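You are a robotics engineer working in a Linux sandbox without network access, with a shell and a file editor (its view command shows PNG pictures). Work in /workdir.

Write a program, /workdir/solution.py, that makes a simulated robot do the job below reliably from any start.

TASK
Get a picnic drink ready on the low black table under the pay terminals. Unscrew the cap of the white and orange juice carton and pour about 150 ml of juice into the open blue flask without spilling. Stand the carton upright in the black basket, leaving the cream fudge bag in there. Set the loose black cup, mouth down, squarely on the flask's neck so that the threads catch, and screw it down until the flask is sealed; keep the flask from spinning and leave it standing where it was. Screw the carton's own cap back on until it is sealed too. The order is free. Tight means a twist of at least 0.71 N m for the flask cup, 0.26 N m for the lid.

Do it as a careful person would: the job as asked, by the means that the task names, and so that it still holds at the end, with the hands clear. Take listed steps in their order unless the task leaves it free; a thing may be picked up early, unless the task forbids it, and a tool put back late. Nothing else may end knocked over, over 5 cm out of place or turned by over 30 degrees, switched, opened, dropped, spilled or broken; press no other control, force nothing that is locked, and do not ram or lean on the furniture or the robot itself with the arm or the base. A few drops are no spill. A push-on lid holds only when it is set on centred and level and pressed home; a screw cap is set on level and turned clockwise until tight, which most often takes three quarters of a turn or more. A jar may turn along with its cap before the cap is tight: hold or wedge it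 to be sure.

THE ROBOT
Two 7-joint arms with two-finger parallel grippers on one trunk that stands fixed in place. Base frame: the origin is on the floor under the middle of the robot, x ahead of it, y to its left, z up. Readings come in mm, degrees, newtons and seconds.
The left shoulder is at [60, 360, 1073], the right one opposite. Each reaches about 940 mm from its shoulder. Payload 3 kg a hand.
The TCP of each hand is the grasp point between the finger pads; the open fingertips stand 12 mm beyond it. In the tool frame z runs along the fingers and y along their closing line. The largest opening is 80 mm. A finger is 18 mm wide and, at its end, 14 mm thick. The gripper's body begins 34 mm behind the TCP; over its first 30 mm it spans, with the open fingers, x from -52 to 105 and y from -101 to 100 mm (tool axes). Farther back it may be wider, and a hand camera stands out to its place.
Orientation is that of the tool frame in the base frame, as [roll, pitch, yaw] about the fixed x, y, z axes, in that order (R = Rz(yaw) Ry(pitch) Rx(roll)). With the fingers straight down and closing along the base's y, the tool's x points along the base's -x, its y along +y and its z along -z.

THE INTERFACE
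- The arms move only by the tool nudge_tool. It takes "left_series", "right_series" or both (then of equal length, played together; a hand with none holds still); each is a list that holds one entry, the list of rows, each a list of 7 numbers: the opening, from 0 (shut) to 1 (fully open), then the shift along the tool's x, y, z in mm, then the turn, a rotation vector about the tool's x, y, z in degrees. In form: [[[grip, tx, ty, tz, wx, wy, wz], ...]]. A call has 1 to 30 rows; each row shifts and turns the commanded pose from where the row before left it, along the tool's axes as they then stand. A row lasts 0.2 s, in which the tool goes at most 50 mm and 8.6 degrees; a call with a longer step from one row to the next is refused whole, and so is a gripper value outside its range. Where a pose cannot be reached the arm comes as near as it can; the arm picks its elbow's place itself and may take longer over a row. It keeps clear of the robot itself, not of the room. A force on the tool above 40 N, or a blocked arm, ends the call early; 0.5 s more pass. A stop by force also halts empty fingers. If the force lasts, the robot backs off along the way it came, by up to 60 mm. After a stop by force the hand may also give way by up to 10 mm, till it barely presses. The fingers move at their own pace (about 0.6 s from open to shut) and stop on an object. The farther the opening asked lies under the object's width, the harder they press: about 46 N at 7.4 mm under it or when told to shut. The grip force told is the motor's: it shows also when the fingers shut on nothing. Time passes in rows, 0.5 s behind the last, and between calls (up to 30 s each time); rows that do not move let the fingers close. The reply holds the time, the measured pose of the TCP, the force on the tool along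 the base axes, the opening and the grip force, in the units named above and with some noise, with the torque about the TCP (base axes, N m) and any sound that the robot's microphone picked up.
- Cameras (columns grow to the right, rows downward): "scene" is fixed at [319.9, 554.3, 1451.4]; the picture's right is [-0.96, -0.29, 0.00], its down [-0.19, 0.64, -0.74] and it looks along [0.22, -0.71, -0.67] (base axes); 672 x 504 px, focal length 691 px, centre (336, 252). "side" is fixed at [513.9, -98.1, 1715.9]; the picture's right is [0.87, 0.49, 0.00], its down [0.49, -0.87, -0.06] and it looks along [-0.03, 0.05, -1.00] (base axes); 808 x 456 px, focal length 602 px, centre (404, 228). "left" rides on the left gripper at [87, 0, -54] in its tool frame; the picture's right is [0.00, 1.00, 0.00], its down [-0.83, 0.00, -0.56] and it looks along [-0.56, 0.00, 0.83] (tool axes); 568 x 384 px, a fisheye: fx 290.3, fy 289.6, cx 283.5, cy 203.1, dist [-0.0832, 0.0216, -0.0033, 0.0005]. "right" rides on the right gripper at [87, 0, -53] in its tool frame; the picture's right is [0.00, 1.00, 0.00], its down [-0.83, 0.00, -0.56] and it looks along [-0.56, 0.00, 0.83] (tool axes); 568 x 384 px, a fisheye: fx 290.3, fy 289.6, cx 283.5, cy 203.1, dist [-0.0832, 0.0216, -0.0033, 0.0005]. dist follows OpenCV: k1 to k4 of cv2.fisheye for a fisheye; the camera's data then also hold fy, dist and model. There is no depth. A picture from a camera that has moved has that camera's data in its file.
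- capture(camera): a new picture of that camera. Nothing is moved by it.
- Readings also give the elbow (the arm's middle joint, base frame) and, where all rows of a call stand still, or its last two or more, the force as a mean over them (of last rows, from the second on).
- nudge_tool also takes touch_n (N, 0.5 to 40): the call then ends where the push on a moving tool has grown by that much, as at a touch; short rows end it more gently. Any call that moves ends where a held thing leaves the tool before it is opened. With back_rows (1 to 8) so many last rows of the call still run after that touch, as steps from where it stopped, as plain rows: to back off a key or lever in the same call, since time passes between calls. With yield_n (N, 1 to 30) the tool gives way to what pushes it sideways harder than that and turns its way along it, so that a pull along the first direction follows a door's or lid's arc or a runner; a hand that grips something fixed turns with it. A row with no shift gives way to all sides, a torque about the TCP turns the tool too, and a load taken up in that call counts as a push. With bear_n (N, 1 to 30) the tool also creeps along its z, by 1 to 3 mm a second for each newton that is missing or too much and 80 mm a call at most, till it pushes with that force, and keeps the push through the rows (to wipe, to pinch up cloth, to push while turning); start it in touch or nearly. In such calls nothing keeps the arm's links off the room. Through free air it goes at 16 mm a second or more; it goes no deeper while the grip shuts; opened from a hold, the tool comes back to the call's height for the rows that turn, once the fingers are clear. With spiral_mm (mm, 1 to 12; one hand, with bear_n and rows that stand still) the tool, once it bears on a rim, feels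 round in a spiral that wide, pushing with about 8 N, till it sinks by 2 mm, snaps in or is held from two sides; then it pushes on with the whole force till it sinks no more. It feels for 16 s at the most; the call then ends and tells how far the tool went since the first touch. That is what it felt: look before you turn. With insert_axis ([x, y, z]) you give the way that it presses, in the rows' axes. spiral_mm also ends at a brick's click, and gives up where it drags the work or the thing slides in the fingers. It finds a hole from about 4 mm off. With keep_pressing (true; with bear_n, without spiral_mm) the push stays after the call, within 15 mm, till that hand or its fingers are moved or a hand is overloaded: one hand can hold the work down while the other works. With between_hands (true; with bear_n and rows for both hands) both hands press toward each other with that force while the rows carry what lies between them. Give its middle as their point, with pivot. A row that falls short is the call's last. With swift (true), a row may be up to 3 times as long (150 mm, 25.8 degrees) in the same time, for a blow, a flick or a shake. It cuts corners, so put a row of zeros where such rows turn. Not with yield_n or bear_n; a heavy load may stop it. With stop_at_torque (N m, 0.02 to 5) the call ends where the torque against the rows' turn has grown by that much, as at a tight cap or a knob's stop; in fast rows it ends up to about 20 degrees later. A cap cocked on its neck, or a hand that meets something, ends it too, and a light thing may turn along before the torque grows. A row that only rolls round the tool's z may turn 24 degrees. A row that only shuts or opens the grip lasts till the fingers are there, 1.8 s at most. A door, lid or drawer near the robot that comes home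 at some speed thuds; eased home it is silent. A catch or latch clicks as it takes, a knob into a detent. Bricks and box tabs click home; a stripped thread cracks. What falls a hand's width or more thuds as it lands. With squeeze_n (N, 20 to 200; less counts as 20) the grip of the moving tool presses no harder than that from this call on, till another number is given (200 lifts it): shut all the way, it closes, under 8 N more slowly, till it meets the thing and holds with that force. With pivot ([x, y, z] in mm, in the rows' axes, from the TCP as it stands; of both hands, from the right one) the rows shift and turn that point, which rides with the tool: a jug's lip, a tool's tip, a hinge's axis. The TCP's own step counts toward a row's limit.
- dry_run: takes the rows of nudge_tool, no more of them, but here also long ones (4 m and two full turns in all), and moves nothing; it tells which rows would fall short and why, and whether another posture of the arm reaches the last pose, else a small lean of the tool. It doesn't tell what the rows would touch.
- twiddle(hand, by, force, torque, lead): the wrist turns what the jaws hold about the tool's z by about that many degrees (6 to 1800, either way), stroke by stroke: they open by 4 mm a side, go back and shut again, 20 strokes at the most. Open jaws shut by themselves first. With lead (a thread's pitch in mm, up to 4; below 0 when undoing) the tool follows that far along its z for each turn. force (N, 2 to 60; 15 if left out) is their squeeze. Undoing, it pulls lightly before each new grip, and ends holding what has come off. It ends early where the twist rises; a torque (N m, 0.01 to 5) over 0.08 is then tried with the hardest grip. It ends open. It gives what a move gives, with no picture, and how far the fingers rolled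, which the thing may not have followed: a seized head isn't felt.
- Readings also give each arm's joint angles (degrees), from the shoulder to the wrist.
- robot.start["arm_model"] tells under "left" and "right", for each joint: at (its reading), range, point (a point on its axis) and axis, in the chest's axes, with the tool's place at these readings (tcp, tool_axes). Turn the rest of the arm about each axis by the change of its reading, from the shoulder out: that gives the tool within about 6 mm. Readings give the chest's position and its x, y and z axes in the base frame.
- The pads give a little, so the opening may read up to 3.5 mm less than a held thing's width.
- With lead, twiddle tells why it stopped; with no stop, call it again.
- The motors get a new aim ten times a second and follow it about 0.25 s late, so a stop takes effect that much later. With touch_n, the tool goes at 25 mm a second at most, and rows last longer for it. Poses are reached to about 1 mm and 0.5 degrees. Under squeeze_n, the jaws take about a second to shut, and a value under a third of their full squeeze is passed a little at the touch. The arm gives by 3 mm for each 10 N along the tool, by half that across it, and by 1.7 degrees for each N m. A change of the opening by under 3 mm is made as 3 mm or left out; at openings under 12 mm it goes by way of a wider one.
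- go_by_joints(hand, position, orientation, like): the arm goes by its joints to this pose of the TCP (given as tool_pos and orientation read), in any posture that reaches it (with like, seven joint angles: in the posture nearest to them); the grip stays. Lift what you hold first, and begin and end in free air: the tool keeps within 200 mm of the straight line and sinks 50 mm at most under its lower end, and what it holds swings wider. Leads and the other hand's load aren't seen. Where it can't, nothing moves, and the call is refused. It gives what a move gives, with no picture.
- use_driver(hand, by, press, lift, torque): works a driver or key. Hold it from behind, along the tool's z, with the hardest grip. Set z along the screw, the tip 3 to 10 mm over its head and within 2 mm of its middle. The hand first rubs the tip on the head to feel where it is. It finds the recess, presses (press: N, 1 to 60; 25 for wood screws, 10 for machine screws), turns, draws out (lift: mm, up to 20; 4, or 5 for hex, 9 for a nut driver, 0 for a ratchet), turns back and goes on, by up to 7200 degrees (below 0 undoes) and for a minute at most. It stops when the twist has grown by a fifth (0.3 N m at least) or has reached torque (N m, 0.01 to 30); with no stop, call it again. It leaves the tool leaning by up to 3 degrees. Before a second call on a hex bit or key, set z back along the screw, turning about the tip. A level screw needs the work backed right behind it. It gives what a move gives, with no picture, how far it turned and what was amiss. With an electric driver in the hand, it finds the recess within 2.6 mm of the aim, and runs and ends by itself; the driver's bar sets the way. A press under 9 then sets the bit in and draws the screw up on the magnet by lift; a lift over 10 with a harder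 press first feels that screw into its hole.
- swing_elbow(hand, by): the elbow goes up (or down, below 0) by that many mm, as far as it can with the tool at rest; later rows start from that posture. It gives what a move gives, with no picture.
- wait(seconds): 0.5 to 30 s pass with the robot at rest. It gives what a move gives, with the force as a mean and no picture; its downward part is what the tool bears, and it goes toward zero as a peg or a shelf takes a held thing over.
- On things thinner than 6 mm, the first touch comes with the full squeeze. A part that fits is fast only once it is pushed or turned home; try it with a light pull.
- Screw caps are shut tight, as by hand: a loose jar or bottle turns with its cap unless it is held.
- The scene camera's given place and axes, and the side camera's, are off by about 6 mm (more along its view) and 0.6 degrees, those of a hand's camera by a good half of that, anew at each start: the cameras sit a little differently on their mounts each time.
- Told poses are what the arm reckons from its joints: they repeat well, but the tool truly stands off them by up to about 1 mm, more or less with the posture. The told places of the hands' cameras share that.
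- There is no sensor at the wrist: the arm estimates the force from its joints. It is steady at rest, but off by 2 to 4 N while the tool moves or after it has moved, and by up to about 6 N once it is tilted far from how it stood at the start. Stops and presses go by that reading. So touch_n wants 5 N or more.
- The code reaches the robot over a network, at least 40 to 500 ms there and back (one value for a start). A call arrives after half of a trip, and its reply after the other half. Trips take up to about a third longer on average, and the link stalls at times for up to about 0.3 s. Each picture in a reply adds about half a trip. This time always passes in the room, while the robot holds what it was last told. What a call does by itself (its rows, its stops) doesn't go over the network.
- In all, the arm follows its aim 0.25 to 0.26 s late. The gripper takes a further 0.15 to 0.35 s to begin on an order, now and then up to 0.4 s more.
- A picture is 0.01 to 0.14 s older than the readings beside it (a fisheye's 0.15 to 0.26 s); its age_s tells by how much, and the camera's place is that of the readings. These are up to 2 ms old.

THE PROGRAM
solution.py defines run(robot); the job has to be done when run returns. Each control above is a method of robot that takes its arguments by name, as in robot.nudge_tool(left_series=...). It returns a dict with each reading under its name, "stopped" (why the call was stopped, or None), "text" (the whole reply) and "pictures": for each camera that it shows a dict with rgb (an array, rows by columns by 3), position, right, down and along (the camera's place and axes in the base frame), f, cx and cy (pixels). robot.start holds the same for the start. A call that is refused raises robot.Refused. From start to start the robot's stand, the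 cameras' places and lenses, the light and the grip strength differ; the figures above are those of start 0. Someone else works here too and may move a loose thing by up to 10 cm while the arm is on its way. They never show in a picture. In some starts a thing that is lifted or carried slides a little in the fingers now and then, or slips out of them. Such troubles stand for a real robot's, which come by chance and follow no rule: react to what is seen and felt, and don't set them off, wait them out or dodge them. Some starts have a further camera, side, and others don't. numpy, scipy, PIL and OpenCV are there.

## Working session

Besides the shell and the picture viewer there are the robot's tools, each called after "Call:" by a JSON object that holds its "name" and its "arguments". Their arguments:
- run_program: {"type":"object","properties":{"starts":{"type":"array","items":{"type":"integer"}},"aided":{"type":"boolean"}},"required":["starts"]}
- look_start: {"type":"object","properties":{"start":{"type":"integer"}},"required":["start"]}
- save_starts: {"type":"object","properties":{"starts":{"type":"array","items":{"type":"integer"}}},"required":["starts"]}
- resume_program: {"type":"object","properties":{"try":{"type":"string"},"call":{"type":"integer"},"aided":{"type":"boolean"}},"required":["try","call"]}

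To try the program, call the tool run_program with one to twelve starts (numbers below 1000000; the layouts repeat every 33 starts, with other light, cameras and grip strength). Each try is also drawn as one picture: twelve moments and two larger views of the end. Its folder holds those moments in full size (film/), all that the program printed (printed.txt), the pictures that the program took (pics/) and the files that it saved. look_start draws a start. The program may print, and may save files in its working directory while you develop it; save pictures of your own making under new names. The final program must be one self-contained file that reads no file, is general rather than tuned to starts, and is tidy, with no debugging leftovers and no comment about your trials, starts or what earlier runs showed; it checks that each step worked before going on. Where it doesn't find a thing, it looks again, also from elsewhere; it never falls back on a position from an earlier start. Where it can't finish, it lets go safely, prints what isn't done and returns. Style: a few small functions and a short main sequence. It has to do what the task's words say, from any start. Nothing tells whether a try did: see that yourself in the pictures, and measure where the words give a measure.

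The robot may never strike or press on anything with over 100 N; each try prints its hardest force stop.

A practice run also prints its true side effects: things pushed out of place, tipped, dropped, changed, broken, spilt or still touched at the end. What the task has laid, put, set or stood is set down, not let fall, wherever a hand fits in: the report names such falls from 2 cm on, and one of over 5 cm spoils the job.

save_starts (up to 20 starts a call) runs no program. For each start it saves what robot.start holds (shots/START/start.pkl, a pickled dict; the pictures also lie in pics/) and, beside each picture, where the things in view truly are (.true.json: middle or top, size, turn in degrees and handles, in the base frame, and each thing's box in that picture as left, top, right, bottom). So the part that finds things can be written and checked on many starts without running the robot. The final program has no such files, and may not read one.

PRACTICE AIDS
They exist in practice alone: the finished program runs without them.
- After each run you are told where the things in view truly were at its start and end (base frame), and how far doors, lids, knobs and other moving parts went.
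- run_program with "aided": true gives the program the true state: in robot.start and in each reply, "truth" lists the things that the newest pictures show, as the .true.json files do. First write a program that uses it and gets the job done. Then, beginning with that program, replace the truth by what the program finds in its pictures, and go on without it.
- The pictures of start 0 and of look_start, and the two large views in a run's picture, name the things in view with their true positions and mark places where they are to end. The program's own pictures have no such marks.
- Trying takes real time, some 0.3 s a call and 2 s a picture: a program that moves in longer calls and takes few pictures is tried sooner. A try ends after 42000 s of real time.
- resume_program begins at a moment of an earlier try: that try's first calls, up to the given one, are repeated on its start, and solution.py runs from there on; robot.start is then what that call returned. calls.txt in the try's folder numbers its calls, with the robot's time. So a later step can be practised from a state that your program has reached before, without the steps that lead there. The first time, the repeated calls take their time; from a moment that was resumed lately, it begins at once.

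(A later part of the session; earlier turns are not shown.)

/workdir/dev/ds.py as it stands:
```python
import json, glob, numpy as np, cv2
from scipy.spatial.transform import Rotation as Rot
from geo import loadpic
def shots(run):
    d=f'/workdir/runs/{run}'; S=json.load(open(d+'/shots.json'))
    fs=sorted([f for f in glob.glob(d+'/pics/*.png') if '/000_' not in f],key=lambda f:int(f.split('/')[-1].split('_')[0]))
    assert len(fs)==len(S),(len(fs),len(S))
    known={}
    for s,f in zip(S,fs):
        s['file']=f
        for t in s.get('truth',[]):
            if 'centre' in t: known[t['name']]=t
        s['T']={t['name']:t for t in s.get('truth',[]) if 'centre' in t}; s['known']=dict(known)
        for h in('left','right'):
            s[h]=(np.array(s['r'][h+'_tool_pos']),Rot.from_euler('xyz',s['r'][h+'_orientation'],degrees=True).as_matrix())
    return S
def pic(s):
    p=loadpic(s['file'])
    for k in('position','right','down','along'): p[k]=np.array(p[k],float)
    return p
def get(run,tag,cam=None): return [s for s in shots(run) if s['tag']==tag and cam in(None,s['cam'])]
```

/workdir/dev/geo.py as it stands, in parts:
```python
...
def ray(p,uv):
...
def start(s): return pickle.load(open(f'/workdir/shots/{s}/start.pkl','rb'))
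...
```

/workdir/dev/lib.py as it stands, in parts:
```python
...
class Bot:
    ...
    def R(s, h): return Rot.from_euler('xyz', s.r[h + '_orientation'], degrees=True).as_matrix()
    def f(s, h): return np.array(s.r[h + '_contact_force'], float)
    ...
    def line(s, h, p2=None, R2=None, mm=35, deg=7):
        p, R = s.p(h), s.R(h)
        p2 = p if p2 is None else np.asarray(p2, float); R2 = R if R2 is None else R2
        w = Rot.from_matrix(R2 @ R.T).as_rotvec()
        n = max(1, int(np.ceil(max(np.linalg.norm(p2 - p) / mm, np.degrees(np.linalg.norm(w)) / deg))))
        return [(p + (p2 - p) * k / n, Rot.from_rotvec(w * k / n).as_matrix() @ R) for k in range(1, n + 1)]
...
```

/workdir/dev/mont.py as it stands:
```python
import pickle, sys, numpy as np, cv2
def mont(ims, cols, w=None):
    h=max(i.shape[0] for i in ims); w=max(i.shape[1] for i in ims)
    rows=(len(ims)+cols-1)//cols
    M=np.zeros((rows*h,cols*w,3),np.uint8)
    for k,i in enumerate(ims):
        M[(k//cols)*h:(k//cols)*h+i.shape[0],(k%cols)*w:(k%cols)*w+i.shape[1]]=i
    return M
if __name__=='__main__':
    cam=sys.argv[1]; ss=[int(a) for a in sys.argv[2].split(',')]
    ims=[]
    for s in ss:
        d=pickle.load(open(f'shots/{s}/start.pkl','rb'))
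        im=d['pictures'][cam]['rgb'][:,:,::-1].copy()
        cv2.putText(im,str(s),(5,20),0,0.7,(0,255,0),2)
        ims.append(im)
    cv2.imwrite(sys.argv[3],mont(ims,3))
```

```bash
cd /workdir && for s in 5 12 16; do echo "== $s"; grep -E "^(M|N|BACK) " runs/011_start$s/printed.txt | awk '$1=="N"{printf "\nN%s@%s f%s:", $2,$3,$6} $1=="M"{printf " %s/%.0f", $3,$6/0.0102} $1=="BACK"{print "\n"$0}'; done; grep -E "stroke [6-9]|stroke 1|az " runs/011_start12/printed.txt | cut -c1-150; grep -E "cup on|cup right" runs/011_start*/printed.txt | cut -c10-130
```

```text
== 5

N70.0@85.5 f-5.2: 86.7/-499 87.8/-500
N73.0@88.6 f-5.3: 89.8/-489 90.9/-488
N76.0@91.8 f-4.3: 92.9/-420 94.0/-419
N79.0@94.9 f-5.4: 96.0/-521 97.2/-522
N82.0@98.0 f-5.9: 99.2/-582 100.3/-582
N85.0@101.2 f-5.1: 102.3/-525 103.4/-525
N88.0@104.3 f-4.8: 105.4/-531 106.6/-529
N91.0@107.5 f-4.3: 108.7/-426 109.8/-424
N94.0@110.7 f-5.9: 111.8/-564 113.0/-550 114.1/-536 115.3/-526
N96.1@116.1 f-5.1: 117.3/-496 118.4/-485 119.6/-474 120.7/-466 121.9/-460 123.0/-455 124.2/-450 125.3/-444 126.5/-439
BACK 3 126.5
== 12

N70.0@78.9 f-4.1: 79.9/-401 81.0/-401
N73.0@81.7 f-4.1: 82.8/-434 83.9/-438
N76.0@84.6 f-4.7: 85.7/-523 86.7/-538
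N79.0@87.5 f-5.1: 88.6/-497 89.6/-498
N82.0@90.4 f-5.2: 91.4/-503 92.5/-503
N85.0@93.3 f-3.7: 94.4/-367 95.5/-369
N88.0@96.2 f-4.4: 97.3/-417 98.4/-417
N91.0@99.1 f-4.3: 100.2/-394 101.2/-390
N94.0@102.0 f-3.4: 103.1/-305 104.1/-288 105.2/-276 106.3/-268
N96.0@107.0 f-3.4: 108.1/-299 109.1/-279
BACK 2 109.1
== 16

N70.0@96.2 f-5.1: 97.5/-485 98.8/-486
N73.0@100.0 f-4.9: 101.3/-466 102.6/-465
N76.0@103.6 f-5.0: 104.9/-472 106.2/-468
N79.0@107.3 f-4.9: 108.6/-456 109.9/-453
N82.0@110.9 f-4.5: 112.2/-433 113.5/-430
N85.0@114.5 f-3.4: 115.8/-324 117.1/-324
N88.0@118.2 f-5.0: 119.5/-487 120.8/-488
N91.0@121.8 f-5.1: 123.2/-496 124.5/-493
N93.9@125.5 f-4.9: 126.8/-469 128.2/-458
N96.2@129.2 f-4.3: 130.5/-394 131.8/-372
BACK 3 131.8
233.1 stroke 1 left p[ 622.  -188.7  806.8] o[-179.0, -70.0, -119.2] q[35. 73. -6. 54. 81. 78. 55.] f[1.1 7.9 3.4] m[-0.12 -0.24  0.33] w72.0 gf56.3 s
266.8 stroke 6 left p[ 619.  -187.7  805.7] o[179.5, -69.9, -94.7] q[32. 59.  5. 79. 96. 52. 45.] f[-2.1  7.2  4.2] m[ 0.38 -0.25  0.29] w72.2 gf56.8 
     az -97 L [-4.6  7.6  4.4] [ 0.21 -0.23  0.46] R [-0.02  0.03  0.  ]
     az -99 L [-5.3  8.6  5.9] [0.24 0.13 0.47] R [ 0.02 -0.08  0.01]
     az -101 L [-4.3  8.7 10.8] [0.65 0.29 0.45] R [-0.04 -0.18  0.01]
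     az -103 L [-5.1  8.6 12.1] [0.65 0.34 0.31] R [-0.01 -0.02  0.06]
     az -105 L [-5.1  6.  12. ] [0.48 0.43 0.36] R [-0.09 -0.18  0.04]
     az -107 L [-4.   7.9 13.1] [0.07 0.48 0.38] R [-0.02 -0.19  0.  ]
     az -109 L [-4.9  8.1 13.8] [-0.05  0.47  0.45] R [0.   0.01 0.08]
     az -111 L [-4.5  7.3 14.6] [0.02 0.54 0.32] R [-0.01  0.02  0.07]
     az -113 L [-4.1  7.4 17.7] [0.38 0.57 0.29] R [-0.03 -0.03  0.12]
     az -115 L [-4.4  7.2 17.4] [0.25 0.47 0.53] R [-0.03 -0.17  0.14]
     az -117 L [-3.7  6.3 18.4] [0.19 0.64 0.41] R [-0.04 -0.05  0.19]
286.3 stroke 7 left p[ 623.8 -188.5  796.8] o[-176.8, -70.2, -120.0] q[30. 73.  3. 55. 74. 73. 54.] f[-3.1  7.9  0.9] m[-0.14 -0.38  0.48] w71.5 gf56.
     az -119 L [-3.4  7.3  3.8] [-0.27 -0.8   1.02] R [-0.06  0.12 -0.55]
292.6 stroke 8 left p[ 617.6 -187.2  804.9] o[178.0, -69.4, -76.2] q[ 29.  56.  14.  84. 114.  36.  33.] f[-3.1  8.   2.5] m[ 0.19 -0.12 -0.43] w72.5 
     az -80 L [-4.2  7.4  4.2] [0.37 0.14 0.21] R [-0.05 -0.25  0.17]
     az -82 L [-6.5  8.2  6.2] [0.46 0.3  0.98] R [-0.14 -0.03 -0.46]
     az -84 L [-7.7  8.4 10. ] [0.32 0.75 1.11] R [-0.07 -0.19 -0.47]
     az -86 L [-7.1  8.  10. ] [0.16 0.81 1.2 ] R [-0.18 -0.24 -0.75]
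     az -88 L [-8.7  8.4 13.4] [0.38 1.12 1.49] R [-0.08 -0.21 -0.85]
     az -90 L [-8.6  7.7 13. ] [0.16 0.88 1.26] R [-0.08 -0.08 -0.85]
     az -92 L [-8.1  5.8 13.2] [0.1  0.86 1.55] R [-0.09 -0.2  -1.04]
     az -94 L [-4.   6.4 13.2] [-0.12  0.65  1.57] R [-0.09 -0.2  -0.95]
     az -96 L [-4.9  5.5 14.5] [-0.12  0.66  1.6 ] R [ 0.01 -0.15 -0.92]
     az -98 L [-5.1  7.1 17.5] [0.29 0.45 1.57] R [ 0.14 -0.18 -0.99]
     az -100 L [-4.1  4.5 17.4] [0.   0.51 1.67] R [-0.08 -0.25 -1.01]
     az -102 L [-4.2  3.5 16.6] [-0.08  0.06  2.4 ] R [-0.11 -0.05 -1.66]
start10/printed.txt:200.6 cup right p[510.9 -45.3 603.9] o[179.8, -67.9, -30.0] q[ 56.  67.  -5. 101. -90.  63. -13.] f[ 
start11/printed.txt:197.1 cup right p[511.1 -96.9 603.3] o[179.1, -68.0, -29.4] q[ 53.  65.  -6. 107. -96.  62.  -8.] f[ 
start11/printed.txt:210.0 cup on right p[ 612.9 -141.8  806.2] o[179.3, -67.9, -29.5] q[  45.   37.  -11.  121. -101.   5
start12/printed.txt:191.0 cup right p[ 510.5 -146.9  602.7] o[179.6, -68.1, -29.8] q[  51.   64.   -7.  113. -101.   61. 
start12/printed.txt:203.3 cup on right p[ 613.2 -191.6  805.6] o[179.4, -68.3, -29.5] q[  43.   35.  -14.  125. -108.   5
start13/printed.txt:190.0 cup right p[511.5 -46.8 603.4] o[179.6, -67.9, -29.8] q[ 56.  67.  -4. 101. -90.  63. -13.] f[-
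start13/printed.txt:202.6 cup on right p[613.2 -91.2 806.5] o[179.5, -67.8, -29.6] q[ 47.  39.  -9. 115. -95.  56. -27.] 
start14/printed.txt:243.5 cup right p[510.7 -96.8 602.5] o[179.8, -68.2, -29.9] q[ 53.  66.  -6. 107. -96.  62.  -7.] f[-
start14/printed.txt:259.4 cup on right p[ 612.4 -140.9  805.1] o[179.6, -68.2, -29.8] q[  45.   37.  -11.  121. -102.   5
start15/printed.txt:220.8 cup right p[ 510.3 -146.4  602.8] o[-179.2, -68.1, -30.6] q[  51.   64.   -7.  113. -101.   61.
start15/printed.txt:234.3 cup on right p[ 612.2 -191.3  805.9] o[-179.2, -68.2, -30.6] q[  43.   35.  -14.  126. -108.   
start16/printed.txt:229.5 cup right p[511.  -46.2 602.9] o[179.6, -68.0, -29.4] q[ 56.  68.  -5. 101. -90.  63. -13.] f[-
start16/printed.txt:244.7 cup on right p[613.4 -90.  806.4] o[179.6, -68.1, -29.5] q[ 48.  40. -10. 115. -96.  56. -27.] 
start5/printed.txt:221.0 cup right p[510.4 -96.3 603.6] o[179.3, -67.9, -29.7] q[ 53.  65.  -6. 107. -95.  62.  -8.] f[-5
start5/printed.txt:234.3 cup on right p[ 613.6 -139.8  806.9] o[179.8, -68.1, -30.1] q[  45.   37.  -11.  120. -101.   55
start6/printed.txt:194.1 cup right p[ 511.  -147.2  603.5] o[179.4, -67.9, -29.6] q[  51.   64.   -7.  113. -101.   61.  
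start6/printed.txt:206.9 cup on right p[ 613.3 -190.3  808. ] o[179.5, -68.1, -29.7] q[  43.   34.  -14.  125. -108.   53
start7/printed.txt:253.4 cup right p[511.2 -46.4 602.4] o[179.9, -67.9, -30.1] q[ 56.  68.  -4. 101. -90.  63. -13.] f[-0
start7/printed.txt:267.9 cup on right p[612.5 -89.5 806.1] o[178.5, -68.0, -28.9] q[ 48.  40.  -9. 115. -95.  57. -28.] f
start8/printed.txt:242.5 cup right p[511.  -95.9 603.2] o[179.8, -67.8, -29.9] q[ 53.  65.  -6. 107. -96.  62.  -8.] f[-1
start8/printed.txt:258.4 cup on right p[ 613.6 -140.9  806. ] o[179.7, -67.7, -29.8] q[  45.   37.  -11.  121. -101.   54
start9/printed.txt:234.4 cup right p[ 511.4 -146.6  603.1] o[179.6, -67.7, -30.0] q[  51.   64.   -8.  113. -100.   60.  
start9/printed.txt:249.3 cup on right p[ 612.6 -191.1  806.1] o[179.7, -68.0, -29.9] q[  45.   35.  -16.  125. -107.   52
```

```bash
cd /workdir && cat > dev/pourfit.py <<'EOF'
import numpy as np, sys, glob
from scipy.optimize import least_squares
def load(f):
    ev=[]; 
    for l in open(f):
        a=l.split()
        if not a: continue
        if a[0]=='N': ev.append(dict(tilt=float(a[1]),t=float(a[2]),f=float(a[5])/0.0102,m=[]))
        elif a[0]=='M': ev[-1]['m'].append((float(a[2]),float(a[5])/0.0102))
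        elif a[0]=='BACK': back=(int(a[1]),float(a[2]))
    return ev,back
def veq(t):
    u=np.linspace(0,215,200); s,c=np.sin(np.radians(t)),np.cos(np.radians(t))
    return np.clip(22+(u+14)*c/s,0,66).mean()*215*66/1000
TT=np.arange(60,125,.25); VV=np.array([veq(t) for t in TT])
def sim(ev,back,V0,k,n,sc,lag):
    ev=[e for e in ev if e['tilt']>80]; plan=[(0,79)]
    for e in ev: plan+=[(e['t']-0.7+.25,plan[-1][1]),(e['t']-0.5+.25,e['tilt'])]
    trip=np.median([e['m'][1][0]-e['m'][0][0] for e in ev])-1.0
    tb=back[1]+trip+0.2*back[0]+.25; plan+=[(tb,plan[-1][1]),(tb+1.6,plan[-1][1]-32)]
    T=np.arange(ev[0]['t']-1,tb+2,0.05); eq=sc*np.interp(np.interp(T,*zip(*plan)),TT,VV); V=V0*sc; out=[]
    for q in eq:
        V-=0.05*k*(max(0,V-q)/62)**n; out.append(V0*sc-V)
    res=[]
    for e in ev:
        m=np.array(e['m']); r=m[:,1]-np.interp(m[:,0]-lag,T,out); res+=list(r-r.mean())
    return np.array(res),out[-1]
if __name__=='__main__':
    fs=sorted(glob.glob('/workdir/runs/011_*/printed.txt'),key=lambda f:int(f.split('start')[1].split('/')[0])); D=[load(f) for f in fs]
    for lag in(0.25,0.5,0.75):
        def res(x): return np.concatenate([sim(*d,x[3+i],x[0],x[1],x[2],lag)[0] for i,d in enumerate(D)])
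        r=least_squares(res,[5.5,1.9,1]+[300]*len(D),x_scale=[1,.1,.1]+[10]*len(D),loss='soft_l1',diff_step=1e-3); x=r.x
        print(lag,x[:3].round(2),'rms',res(x).std().round(2),'V0',(x[3:]*x[2]).round())
        print('   poured',[round(sim(*d,x[3+i],x[0],x[1],x[2],lag)[1]) for i,d in enumerate(D)])
    for i,d in enumerate(D): print(i+5,sim(*d,x[3+i],x[0],x[1],x[2],lag)[0].round().astype(int))
EOF
time python3 dev/pourfit.py
```

```text
0.25 [4.87 2.01 1.  ] rms 1.36 V0 [332. 327. 371. 346. 361. 382. 448. 346. 372. 336. 316. 307.]
   poured [158, 169, 168, 135, 148, 154, 146, 127, 169, 132, 153, 100]
0.5 [3.17 2.33 0.94] rms 1.35 V0 [329. 325. 367. 342. 356. 376. 437. 342. 368. 332. 314. 306.]
   poured [151, 161, 160, 127, 140, 145, 137, 120, 161, 125, 145, 95]
0.75 [2.1  2.63 0.89] rms 1.33 V0 [325. 321. 360. 337. 349. 367. 424. 336. 361. 327. 311. 303.]
   poured [143, 153, 151, 120, 131, 136, 127, 113, 152, 118, 138, 90]
5 [ 0  0  0  0 -1  1  0  0  0 -2  1  1  4  0  1  0 -1 -2 -2  0  1]
6 [ 0  0  0  0 -1  1  1 -1  2 -2 -3 -1  1  1  0  1  1  0 -1  2]
7 [ 0  0  0  0  0  0  2 -2  0 -1  1  0  1  0 -2  1]
8 [ 0  0  0  0 -2  2  0  0  0  0  0 -1  1]
9 [ 0  0  0  0  1 -1  0  0  0  1 -1  0  0]
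10 [ 1 -1  0  0 -1  1  1 -1  0 -1 -1  0  1  1  0  0]
11 [-1  1  1 -1 -6  6  0  3  0 -3  0 -1  1]
12 [ 0  0  1 -1  0  0  0  0  0  1  0 -1 -3  3]
13 [ 0  0  0  0  0  0  1 -1 -2  0  1  1  4  2 -1 -2 -3]
14 [-1  1  1 -1  0  0 -1  1  1  0 -1 -2  2]
15 [ 0  0  0  0 -1  1  0  0 -1  0  1  3  0  0 -1  1 -2 -2  2]
16 [-1  1  0  0  0  0 -1  1  1 -1 -3  3]/workdir/dev/pourfit.py:23: RuntimeWarning: divide by zero encountered in scalar power
  V-=0.05*k*(max(0,V-q)/62)**n; out.append(V0*sc-V)
/workdir/dev/pourfit.py:26: RuntimeWarning: invalid value encountered in subtract
  m=np.array(e['m']); r=m[:,1]-np.interp(m[:,0]-lag,T,out); res+=list(r-r.mean())

real	0m6.652s
user	0m6.658s
sys	0m0.107s
```

```bash
cd /workdir/dev && python3 - <<'EOF'
from ds import *
from mont import mont
ims=[]
for st in range(5,17):
    S=shots(f'011_start{st}')
    for tag in('held','bear','capped'):
        s=[s for s in S if s['tag']==tag and s['cam']=='right'][0]; im=cv2.imread(s['file'])[0:125,190:380]
        im=cv2.resize(im,None,fx=1.4,fy=1.4,interpolation=cv2.INTER_CUBIC); cv2.putText(im,f'{st} {tag}',(3,165),0,0.5,(255,0,0),1); ims.append(im)
cv2.imwrite('m1.png',mont(ims,6))
EOF
```

```text
(no output)
```

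View /workdir/dev/m1.png

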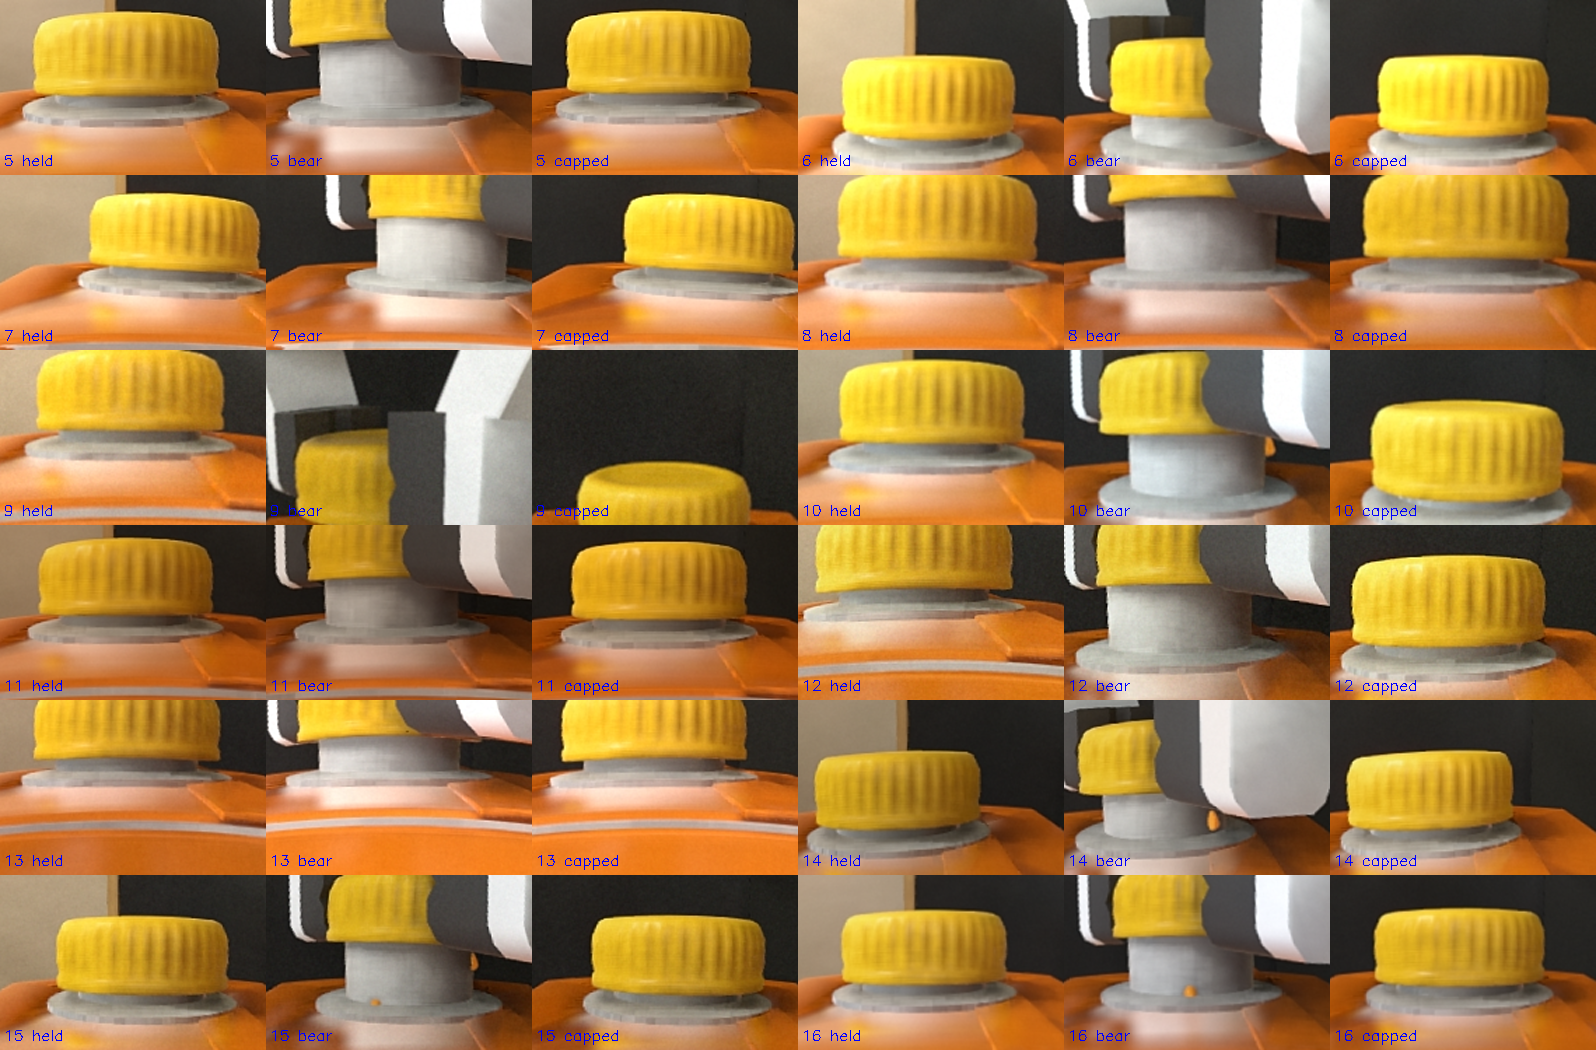

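```bash
cd /workdir/dev && python3 - <<'EOF'
from ds import *
from mont import mont
ims=[]
for st,cam,tag in((5,'right','survey'),(7,'left','survey'),(14,'right','carton850'),(12,'left','park')):
    s=get(f'011_start{st}',tag,cam)[0]; im=cv2.imread(s['file'])[230:384,30:540]
    im=(255*(im/255.)**0.7).astype(np.uint8)
    im=cv2.resize(im,None,fx=3,fy=3,interpolation=cv2.INTER_CUBIC); ims.append(im)
cv2.imwrite('m1.png',mont(ims,1))
EOF
```

```text
(no output)
```

View /workdir/dev/m1.png

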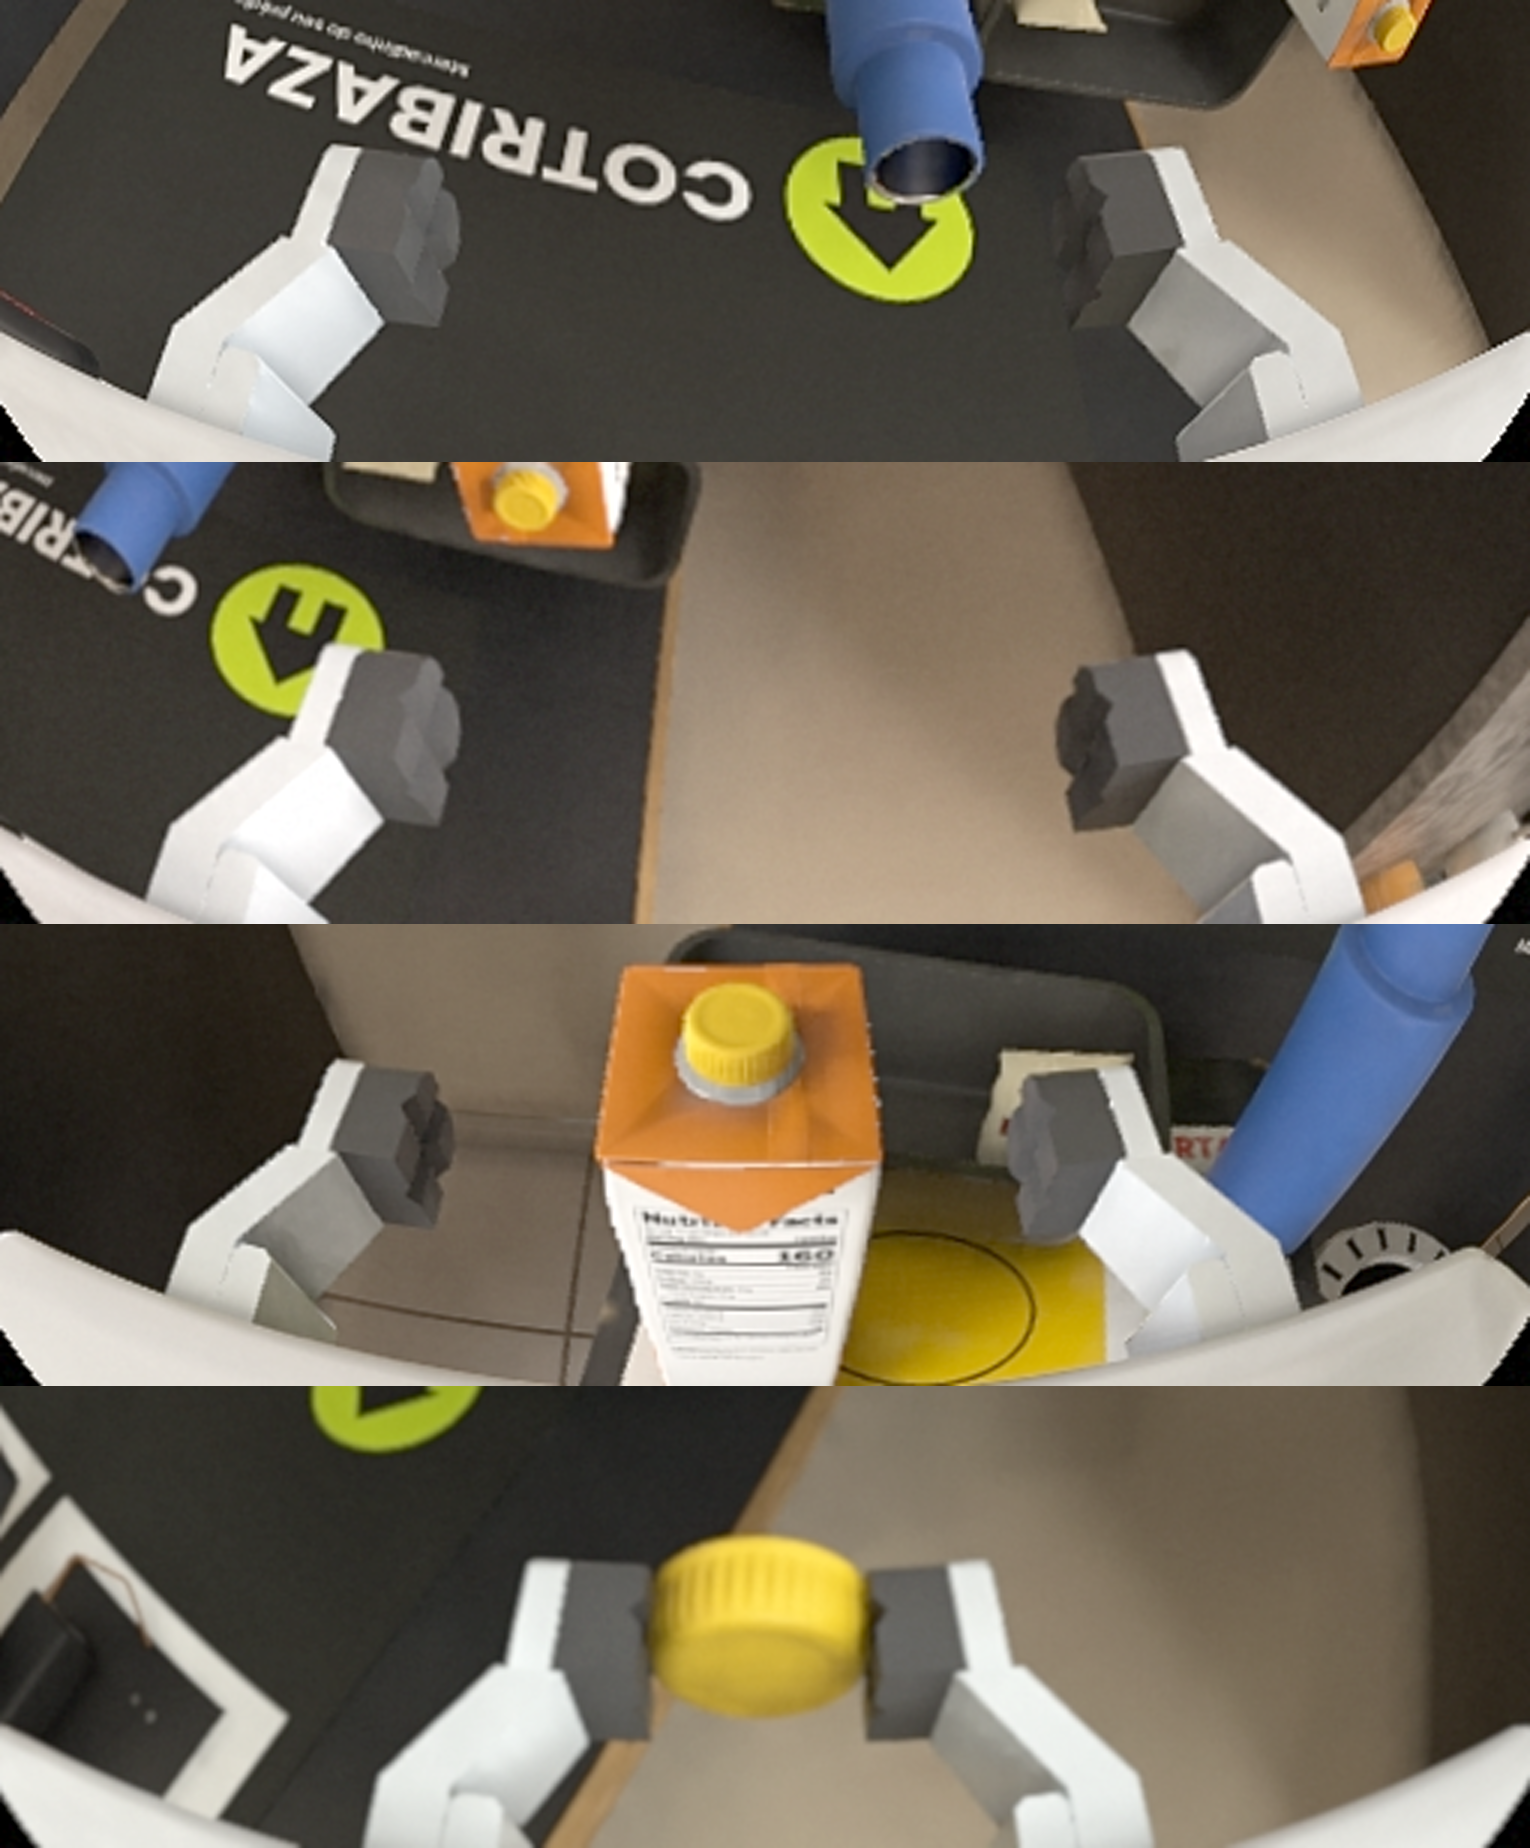

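```bash
cd /workdir/dev && python3 - <<'EOF'
from ds import *
from geo import ray
np.set_printoptions(precision=1,suppress=True,linewidth=200)
def bp(s,pts,y0,x=9):
    p=pic(s); P,R=s[s['cam']]; o=R.T@(p['position']-P); out=[]
    for u,v in pts:
        r=R.T@ray(p,[(u+.5)/3-.5+30,(v-y0+.5)/3-.5+230]); out.append(o+r*(x-o[0])/r[0])
    return np.array(out)[:,1:].T
s=get('011_start5','survey','right')[0]
print(bp(s,[(333,146),(362,148),(329,244),(293,238),(284,236),(174,326),(150,398),(226,341),(430,155)],0))
print(bp(s,[(1184,147),(1152,149),(1184,246),(1217,240),(1227,241),(1339,332),(1360,402),(1287,347),(1083,157)],0))
print(bp(s,[(383,320),(441,326),(1128,323),(1073,328)],0,-9))
s=get('011_start12','park','left')[0]; print(s['r']['left_grip_width'])
print(bp(s,[(529,1560),(569,1561),(553,1670),(506,1665),(497,1666),(380,1772),(370,1845),(448,1794),(648,1566)],1386))
print(bp(s,[(988,1561),(948,1563),(964,1671),(1013,1667),(1022,1668),(1139,1772),(1149,1845),(1069,1794),(868,1570)],1386))
print(bp(s,[(587,1738),(649,1738),(932,1739),(868,1739)],1386,-9))
EOF
```

```text
[[-53.6 -49.3 -48.9 -54.1 -55.5 -66.4 -66.1 -58.1 -39.6]
 [  9.8  10.1  -5.3  -5.4  -5.3 -21.7 -32.1 -21.5  10. ]]
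[[ 53.7  49.   48.6  53.3  54.6  65.6  65.1  57.6  39.2]
 [  9.8  10.   -5.3  -5.3  -5.7 -22.1 -32.  -21.9   9.9]]
[[-48.5 -40.1  47.7  39.9]
 [ -5.1  -4.6  -5.3  -4.7]]
26.0
[[-28.8 -23.9 -23.5 -28.8 -29.7 -40.  -39.3 -32.2 -14.6]
 [  8.1   8.3  -7.2  -7.1  -7.3 -22.8 -31.6 -23.9   8. ]]
[[ 24.7  19.8  19.5  25.   25.9  36.3  35.5  28.2  10.4]
 [  8.    8.   -7.2  -7.3  -7.5 -22.7 -31.5 -23.8   7.5]]
[[-22.9 -15.3  19.1  11.2]
 [ -6.4  -5.8  -6.5  -5.9]]
```

```bash
cd /workdir/dev && cat > vis.py <<'EOF'
import itertools

import cv2
import numpy as np
from scipy.spatial.transform import Rotation

X, Y, Z = np.eye(3)


# ---------------------------------------------------------------- frames

def frame(place=(0, 0, 0), turn=(0, 0, 0)):
    """A 4 x 4 pose from a place (mm) and a rotation vector (degrees)."""
    T = np.eye(4)
    T[:3, :3] = Rotation.from_rotvec(np.array(turn, float), degrees=True).as_matrix()
    T[:3, 3] = place
    return T


def unframe(T):
    return np.r_[T[:3, 3], Rotation.from_matrix(T[:3, :3]).as_rotvec(degrees=True)]


def carry(T, points):
    return points @ T[:3, :3].T + T[:3, 3]


inv = np.linalg.inv


# ---------------------------------------------------------------- pictures

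class View:
    """A fisheye picture with its camera's pose and a few colour channels."""

    def __init__(self, picture, mend=np.eye(4)):
        self.lens = picture
        told = np.eye(4)
        told[:3] = np.c_[picture['right'], picture['down'], picture['along'], picture['position']]
        self.pose = told @ mend
        r, g, b = cv2.split(cv2.GaussianBlur(picture['rgb'].astype(np.float32), (0, 0), 0.7))
        self.channel = dict(light=60 * np.log(r + g + b + 30), blue=b - r, orange=r - g, yellow=g - b)

    def project(self, points):
        p, k = carry(inv(self.pose), points), self.lens['dist']
        r = np.hypot(p[..., 0], p[..., 1]) + 1e-9
        t = np.arctan2(r, p[..., 2])
        t2 = np.minimum(t, 1.4) ** 2
        s = t * (1 + t2 * (k[0] + t2 * (k[1] + t2 * (k[2] + t2 * k[3])))) / r
        return p[..., :2] * s[..., None] * [self.lens['f'], self.lens['fy']] + [self.lens['cx'], self.lens['cy']]

    def inside(self, px):
        rows, cols = self.lens['rgb'].shape[:2]
        centre = [self.lens['cx'], self.lens['cy']]
        return (np.all((px > 3) & (px < [cols - 4, rows - 4]), axis=-1)
                & (np.linalg.norm(px - centre, axis=-1) < cols / 2 - 6))

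    def sample(self, channel, px, blur=0):
        image = self.channel[channel]
        image = cv2.GaussianBlur(image, (0, 0), blur) if blur else image
        flat = px.reshape(len(px), -1, 2).astype(np.float32)
        values = cv2.remap(image, flat, None, cv2.INTER_LINEAR, borderMode=cv2.BORDER_REPLICATE)
        return values.reshape(px.shape[:-1])


# ---------------------------------------------------------------- shapes

def edge(corners, step=2.0):
    """Points along a polyline, each with its direction: an array (n, 2, 3)."""
    corners = np.asarray(corners, float)
    ends = np.r_[0, np.cumsum(np.linalg.norm(np.diff(corners, axis=0), axis=1))]
    at = np.arange(step / 2, ends[-1], step)
    points = np.stack([[np.interp(at + d, ends, c) for c in corners.T] for d in (0, 0.05)]).transpose(2, 0, 1)
    return points


def ring(radius, z, n=48):
    a = np.linspace(0, 2 * np.pi, n + 1)
    return np.c_[radius * np.cos(a), radius * np.sin(a), np.full(n + 1, z)]


def outline(cloud, eye, step=2.0):
    """The outline of a convex body as seen from eye, clockwise in the picture."""
    rays = cloud - eye
    rays /= np.linalg.norm(rays, axis=1, keepdims=True)
    axis = rays.mean(0)
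    a = np.cross(axis, [0.3, 0.5, 0.8])
    flat = rays @ np.c_[a, np.cross(axis, a) / np.linalg.norm(axis)] / np.maximum(rays @ axis, 0.05)[:, None]
    hull = cv2.convexHull(flat.astype(np.float32), returnPoints=False)[:, 0]
    return edge(cloud[np.r_[hull, hull[0]]], step)


def trace(view, edges):
    """Where edges fall in the picture, with their normals (to the left of the way they run)."""
    px = view.project(edges)
    way = px[..., 1, :] - px[..., 0, :]
    way /= np.linalg.norm(way, axis=-1, keepdims=True) + 1e-12
    return px[..., 0, :], way[..., ::-1] * [1, -1]


def seen(view, shape, T):
    return shape(carry(inv(T), view.pose[:3, 3]))


def search(view, shape, T, shifts, blur=2.0):
    """How well the shape's edges match the picture for each shift of its pose."""
    total, count = 0, 0
    for edges, channel, sign, _ in seen(view, shape, T):
        px, normal = trace(view, carry(T, edges[::2]) + shifts[:, None, None])
        px = px[:, :, None] + normal[:, :, None] * [[-blur], [blur]]
        inner, outer = view.sample(channel, px, blur / 2).transpose(2, 0, 1)
        step = sign * (inner - outer) if sign else np.abs(inner - outer)
        total = total + (np.tanh(step / 25) * view.inside(px[:, :, 0])).sum(1)
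        count += px.shape[1]
    return total / count


def fit(views, shape, T0, spread, reach=(8, 5, 3, 2, 2)):
    """Fit a shape's pose to the edges in the views.

    spread is how far (mm, degrees; the shape's own axes) the pose may lie from T0.
    Returns the pose and the share of the edges in sight that were found."""
    spread, x = np.asarray(spread, float), np.zeros(6)

    def pose(x):
        return T0 @ frame(*np.split(x * spread, 2))

    for span in reach:
        along, found = np.arange(-span - 1, span + 1.1, 0.5), []
        for view in views:
            for edges, channel, sign, faint in seen(view, shape, pose(x)):
                px, normal = trace(view, carry(pose(x), edges))
                keep = view.inside(px)
                if keep.sum() < 2:
                    continue
                edges, px, normal = edges[keep, 0], px[keep], normal[keep]
                values = view.sample(channel, px[:, None] + normal[:, None] * along[:, None])
                steps = values[:, :-2] - values[:, 2:]
                steps = sign * steps if sign else np.abs(steps)
                steps = np.maximum(steps, 0)
                peak = (steps[:, 1:-1] >= steps[:, :-2]) & (steps[:, 1:-1] >= steps[:, 2:])
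                merit = peak * np.sqrt(steps[:, 1:-1]) / (1 + (along[2:-2] / span) ** 2)
                best = merit.argmax(1)
                a, b, c = (steps[np.arange(len(best)), best + i] for i in range(3))
                offset = along[2:-2][best] + 0.25 * np.clip((a - c) / np.minimum(a - 2 * b + c, -1e-6), -1, 1)
                weight = (merit.max(1) > 0) * b ** 2 / (b ** 2 + faint ** 2)
                found.append((view, edges, px + normal * offset[:, None], normal, weight))
        if not found:
            return T0, 0.0

        def misses(x):
            return np.concatenate([((v.project(carry(pose(x), e)) - q) * n).sum(1) for v, e, q, n, _ in found])

        weight = np.concatenate([f[4] for f in found])
        miss = misses(x)
        slope = np.stack([(misses(x + 1e-3 * d) - miss) / 1e-3 for d in np.eye(6)], axis=1)
        dx = np.zeros(6)
        for width in np.geomspace(span, span / 3, 6):
            w = weight / (1 + ((miss + slope @ dx) / width) ** 2) ** 2 / 3
            dx = -np.linalg.solve(slope.T * w @ slope + np.eye(6), slope.T * w @ miss + x)
        x = x + dx
    return pose(x), float(np.mean((weight > 0.5) & (np.abs(miss + slope @ dx) < 1.2)))


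def grid(*axes):
    return np.array(list(itertools.product(*axes)), float)


def span(half, step):
    return np.arange(-half, half + step / 2, step)
EOF
cat > draw2.py <<'EOF'
from vis import *
def draw(view,shape,T,box=None,scale=3,gamma=0.7,pad=25):
    im=(255*(view.lens['rgb'][:,:,::-1]/255.)**gamma).astype(np.uint8); P=[]
    for e,ch,sg,_ in seen(view,shape,T):
        px,n=trace(view,carry(T,e)); P+=[(p,m,sg) for p,m in zip(px,n)]
    if box is None:
        a=np.array([p for p,_,_ in P]); lo=np.clip(a.min(0)-pad,0,[560,380]).astype(int); hi=np.clip(a.max(0)+pad,[8,8],[568,384]).astype(int); box=(*lo,*hi)
    im=cv2.resize(im[box[1]:box[3],box[0]:box[2]],None,fx=scale,fy=scale,interpolation=cv2.INTER_CUBIC)
    for p,m,sg in P:
        q=(p-box[:2]+.5)*scale-.5
        if np.abs(q).max()<5000: cv2.line(im,tuple(np.round(q).astype(int).tolist()),tuple(np.round(q+m*2).astype(int).tolist()),(0,255,0) if sg>0 else (0,0,255) if sg<0 else (255,0,255),1)
    return im
EOF
cat > c1.py <<'EOF'
from ds import *
from draw2 import *
from mont import mont
import geo, time
np.set_printoptions(precision=2,suppress=True,linewidth=200)
def fingers(w,x=9,dz=0):
    def shape(eye):
        out=[]
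        for s in(1,-1):
            for pts,sign in(([(x,9,9),(x,9,-5),],1),([(x,9.3,10),(x,13.7,10)],0),([(x,14,9),(x,14,-5)],-1),([(x,16,-6.3),(x,25.7,-21)],-1),([(x,26.3,-22.5),(x,26,-28)],-1),([(x-1,8.6,-5.3),(x-17,8.4,-5.3)],1),([(x,1,10),(x,8,10)],0)):
                p=(np.array(pts,float)+[0,w/2,dz])*[1,s,1]; out.append((edge(p[::s],1.0),'light',sign,4))
        return out
    return shape
def tool(r,h):
    T=np.eye(4); T[:3,:3]=Rotation.from_euler('xyz',r[h+'_orientation'],degrees=True).as_matrix(); T[:3,3]=r[h+'_tool_pos']; return T
def calib(p,T,w,dz=0):
    v=View(p); sh=fingers(w,dz=dz); C=v.pose
    # work in the camera's frame so that turns are about the camera
    K=inv(C)@T
    shape=lambda eye:[(carry(K,e),*rest) for e,*rest in sh(eye)]
    G=grid(span(9,1),span(9,1),span(9,3))@C[:3,:3].T; sc=search(v,shape,C,G); C1=frame(G[sc.argmax()])@C
    F,q=fit([v],shape,C1,[4,4,4,.35,.35,.35],(4,3,2,2))
    return inv(F)@C,q,sc.max()
if __name__=='__main__':
    out=[];ims=[]; t=time.time()
    for st in range(33):
        d=geo.start(st)
        for h in('left','right'):
            M,q,sc=calib(d['pictures'][h],tool(d,h),d[h+'_grip_width']); out.append(np.r_[unframe(M),q,sc])
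            if st<3: ims.append(draw(View(d['pictures'][h],M),fingers(80),tool(d,h),(40,240,530,384),3))
    out=np.array(out); print(time.time()-t,out.mean(0),out.std(0)); print(out[:,6].round(2)); print(out[:,7].round(2)); print(out[0::2].mean(0),out[1::2].mean(0))
    cv2.imwrite('m1.png',mont(ims[:4],1))
EOF
python3 c1.py
```

```text
11.217153787612915 [ 1.61 -1.49 -4.23  0.   -0.01 -0.03  0.29  0.3 ] [4.39 3.03 5.57 0.01 0.04 0.12 0.02 0.02]
[0.28 0.31 0.3  0.29 0.25 0.28 0.24 0.3  0.28 0.28 0.31 0.3  0.3  0.28 0.29 0.29 0.27 0.3  0.32 0.28 0.26 0.34 0.23 0.3  0.25 0.3  0.29 0.28 0.28 0.28 0.3  0.29 0.32 0.28 0.28 0.22 0.29 0.33 0.28
 0.25 0.32 0.25 0.32 0.28 0.25 0.26 0.28 0.28 0.3  0.27 0.3  0.29 0.29 0.25 0.31 0.29 0.29 0.31 0.27 0.27 0.29 0.3  0.23 0.3  0.31 0.29]
[0.28 0.3  0.3  0.24 0.31 0.32 0.29 0.3  0.31 0.31 0.3  0.31 0.29 0.35 0.29 0.26 0.28 0.3  0.32 0.3  0.29 0.36 0.35 0.32 0.3  0.31 0.32 0.34 0.32 0.29 0.34 0.29 0.31 0.32 0.3  0.32 0.28 0.3  0.31
 0.29 0.3  0.28 0.3  0.3  0.27 0.3  0.29 0.32 0.31 0.26 0.32 0.32 0.28 0.32 0.29 0.3  0.31 0.3  0.32 0.28 0.3  0.3  0.32 0.3  0.36 0.3 ]
[ 3.2  -2.3  -5.34  0.   -0.02 -0.07  0.28  0.31] [ 0.02 -0.69 -3.12  0.    0.    0.01  0.29  0.3 ]
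```

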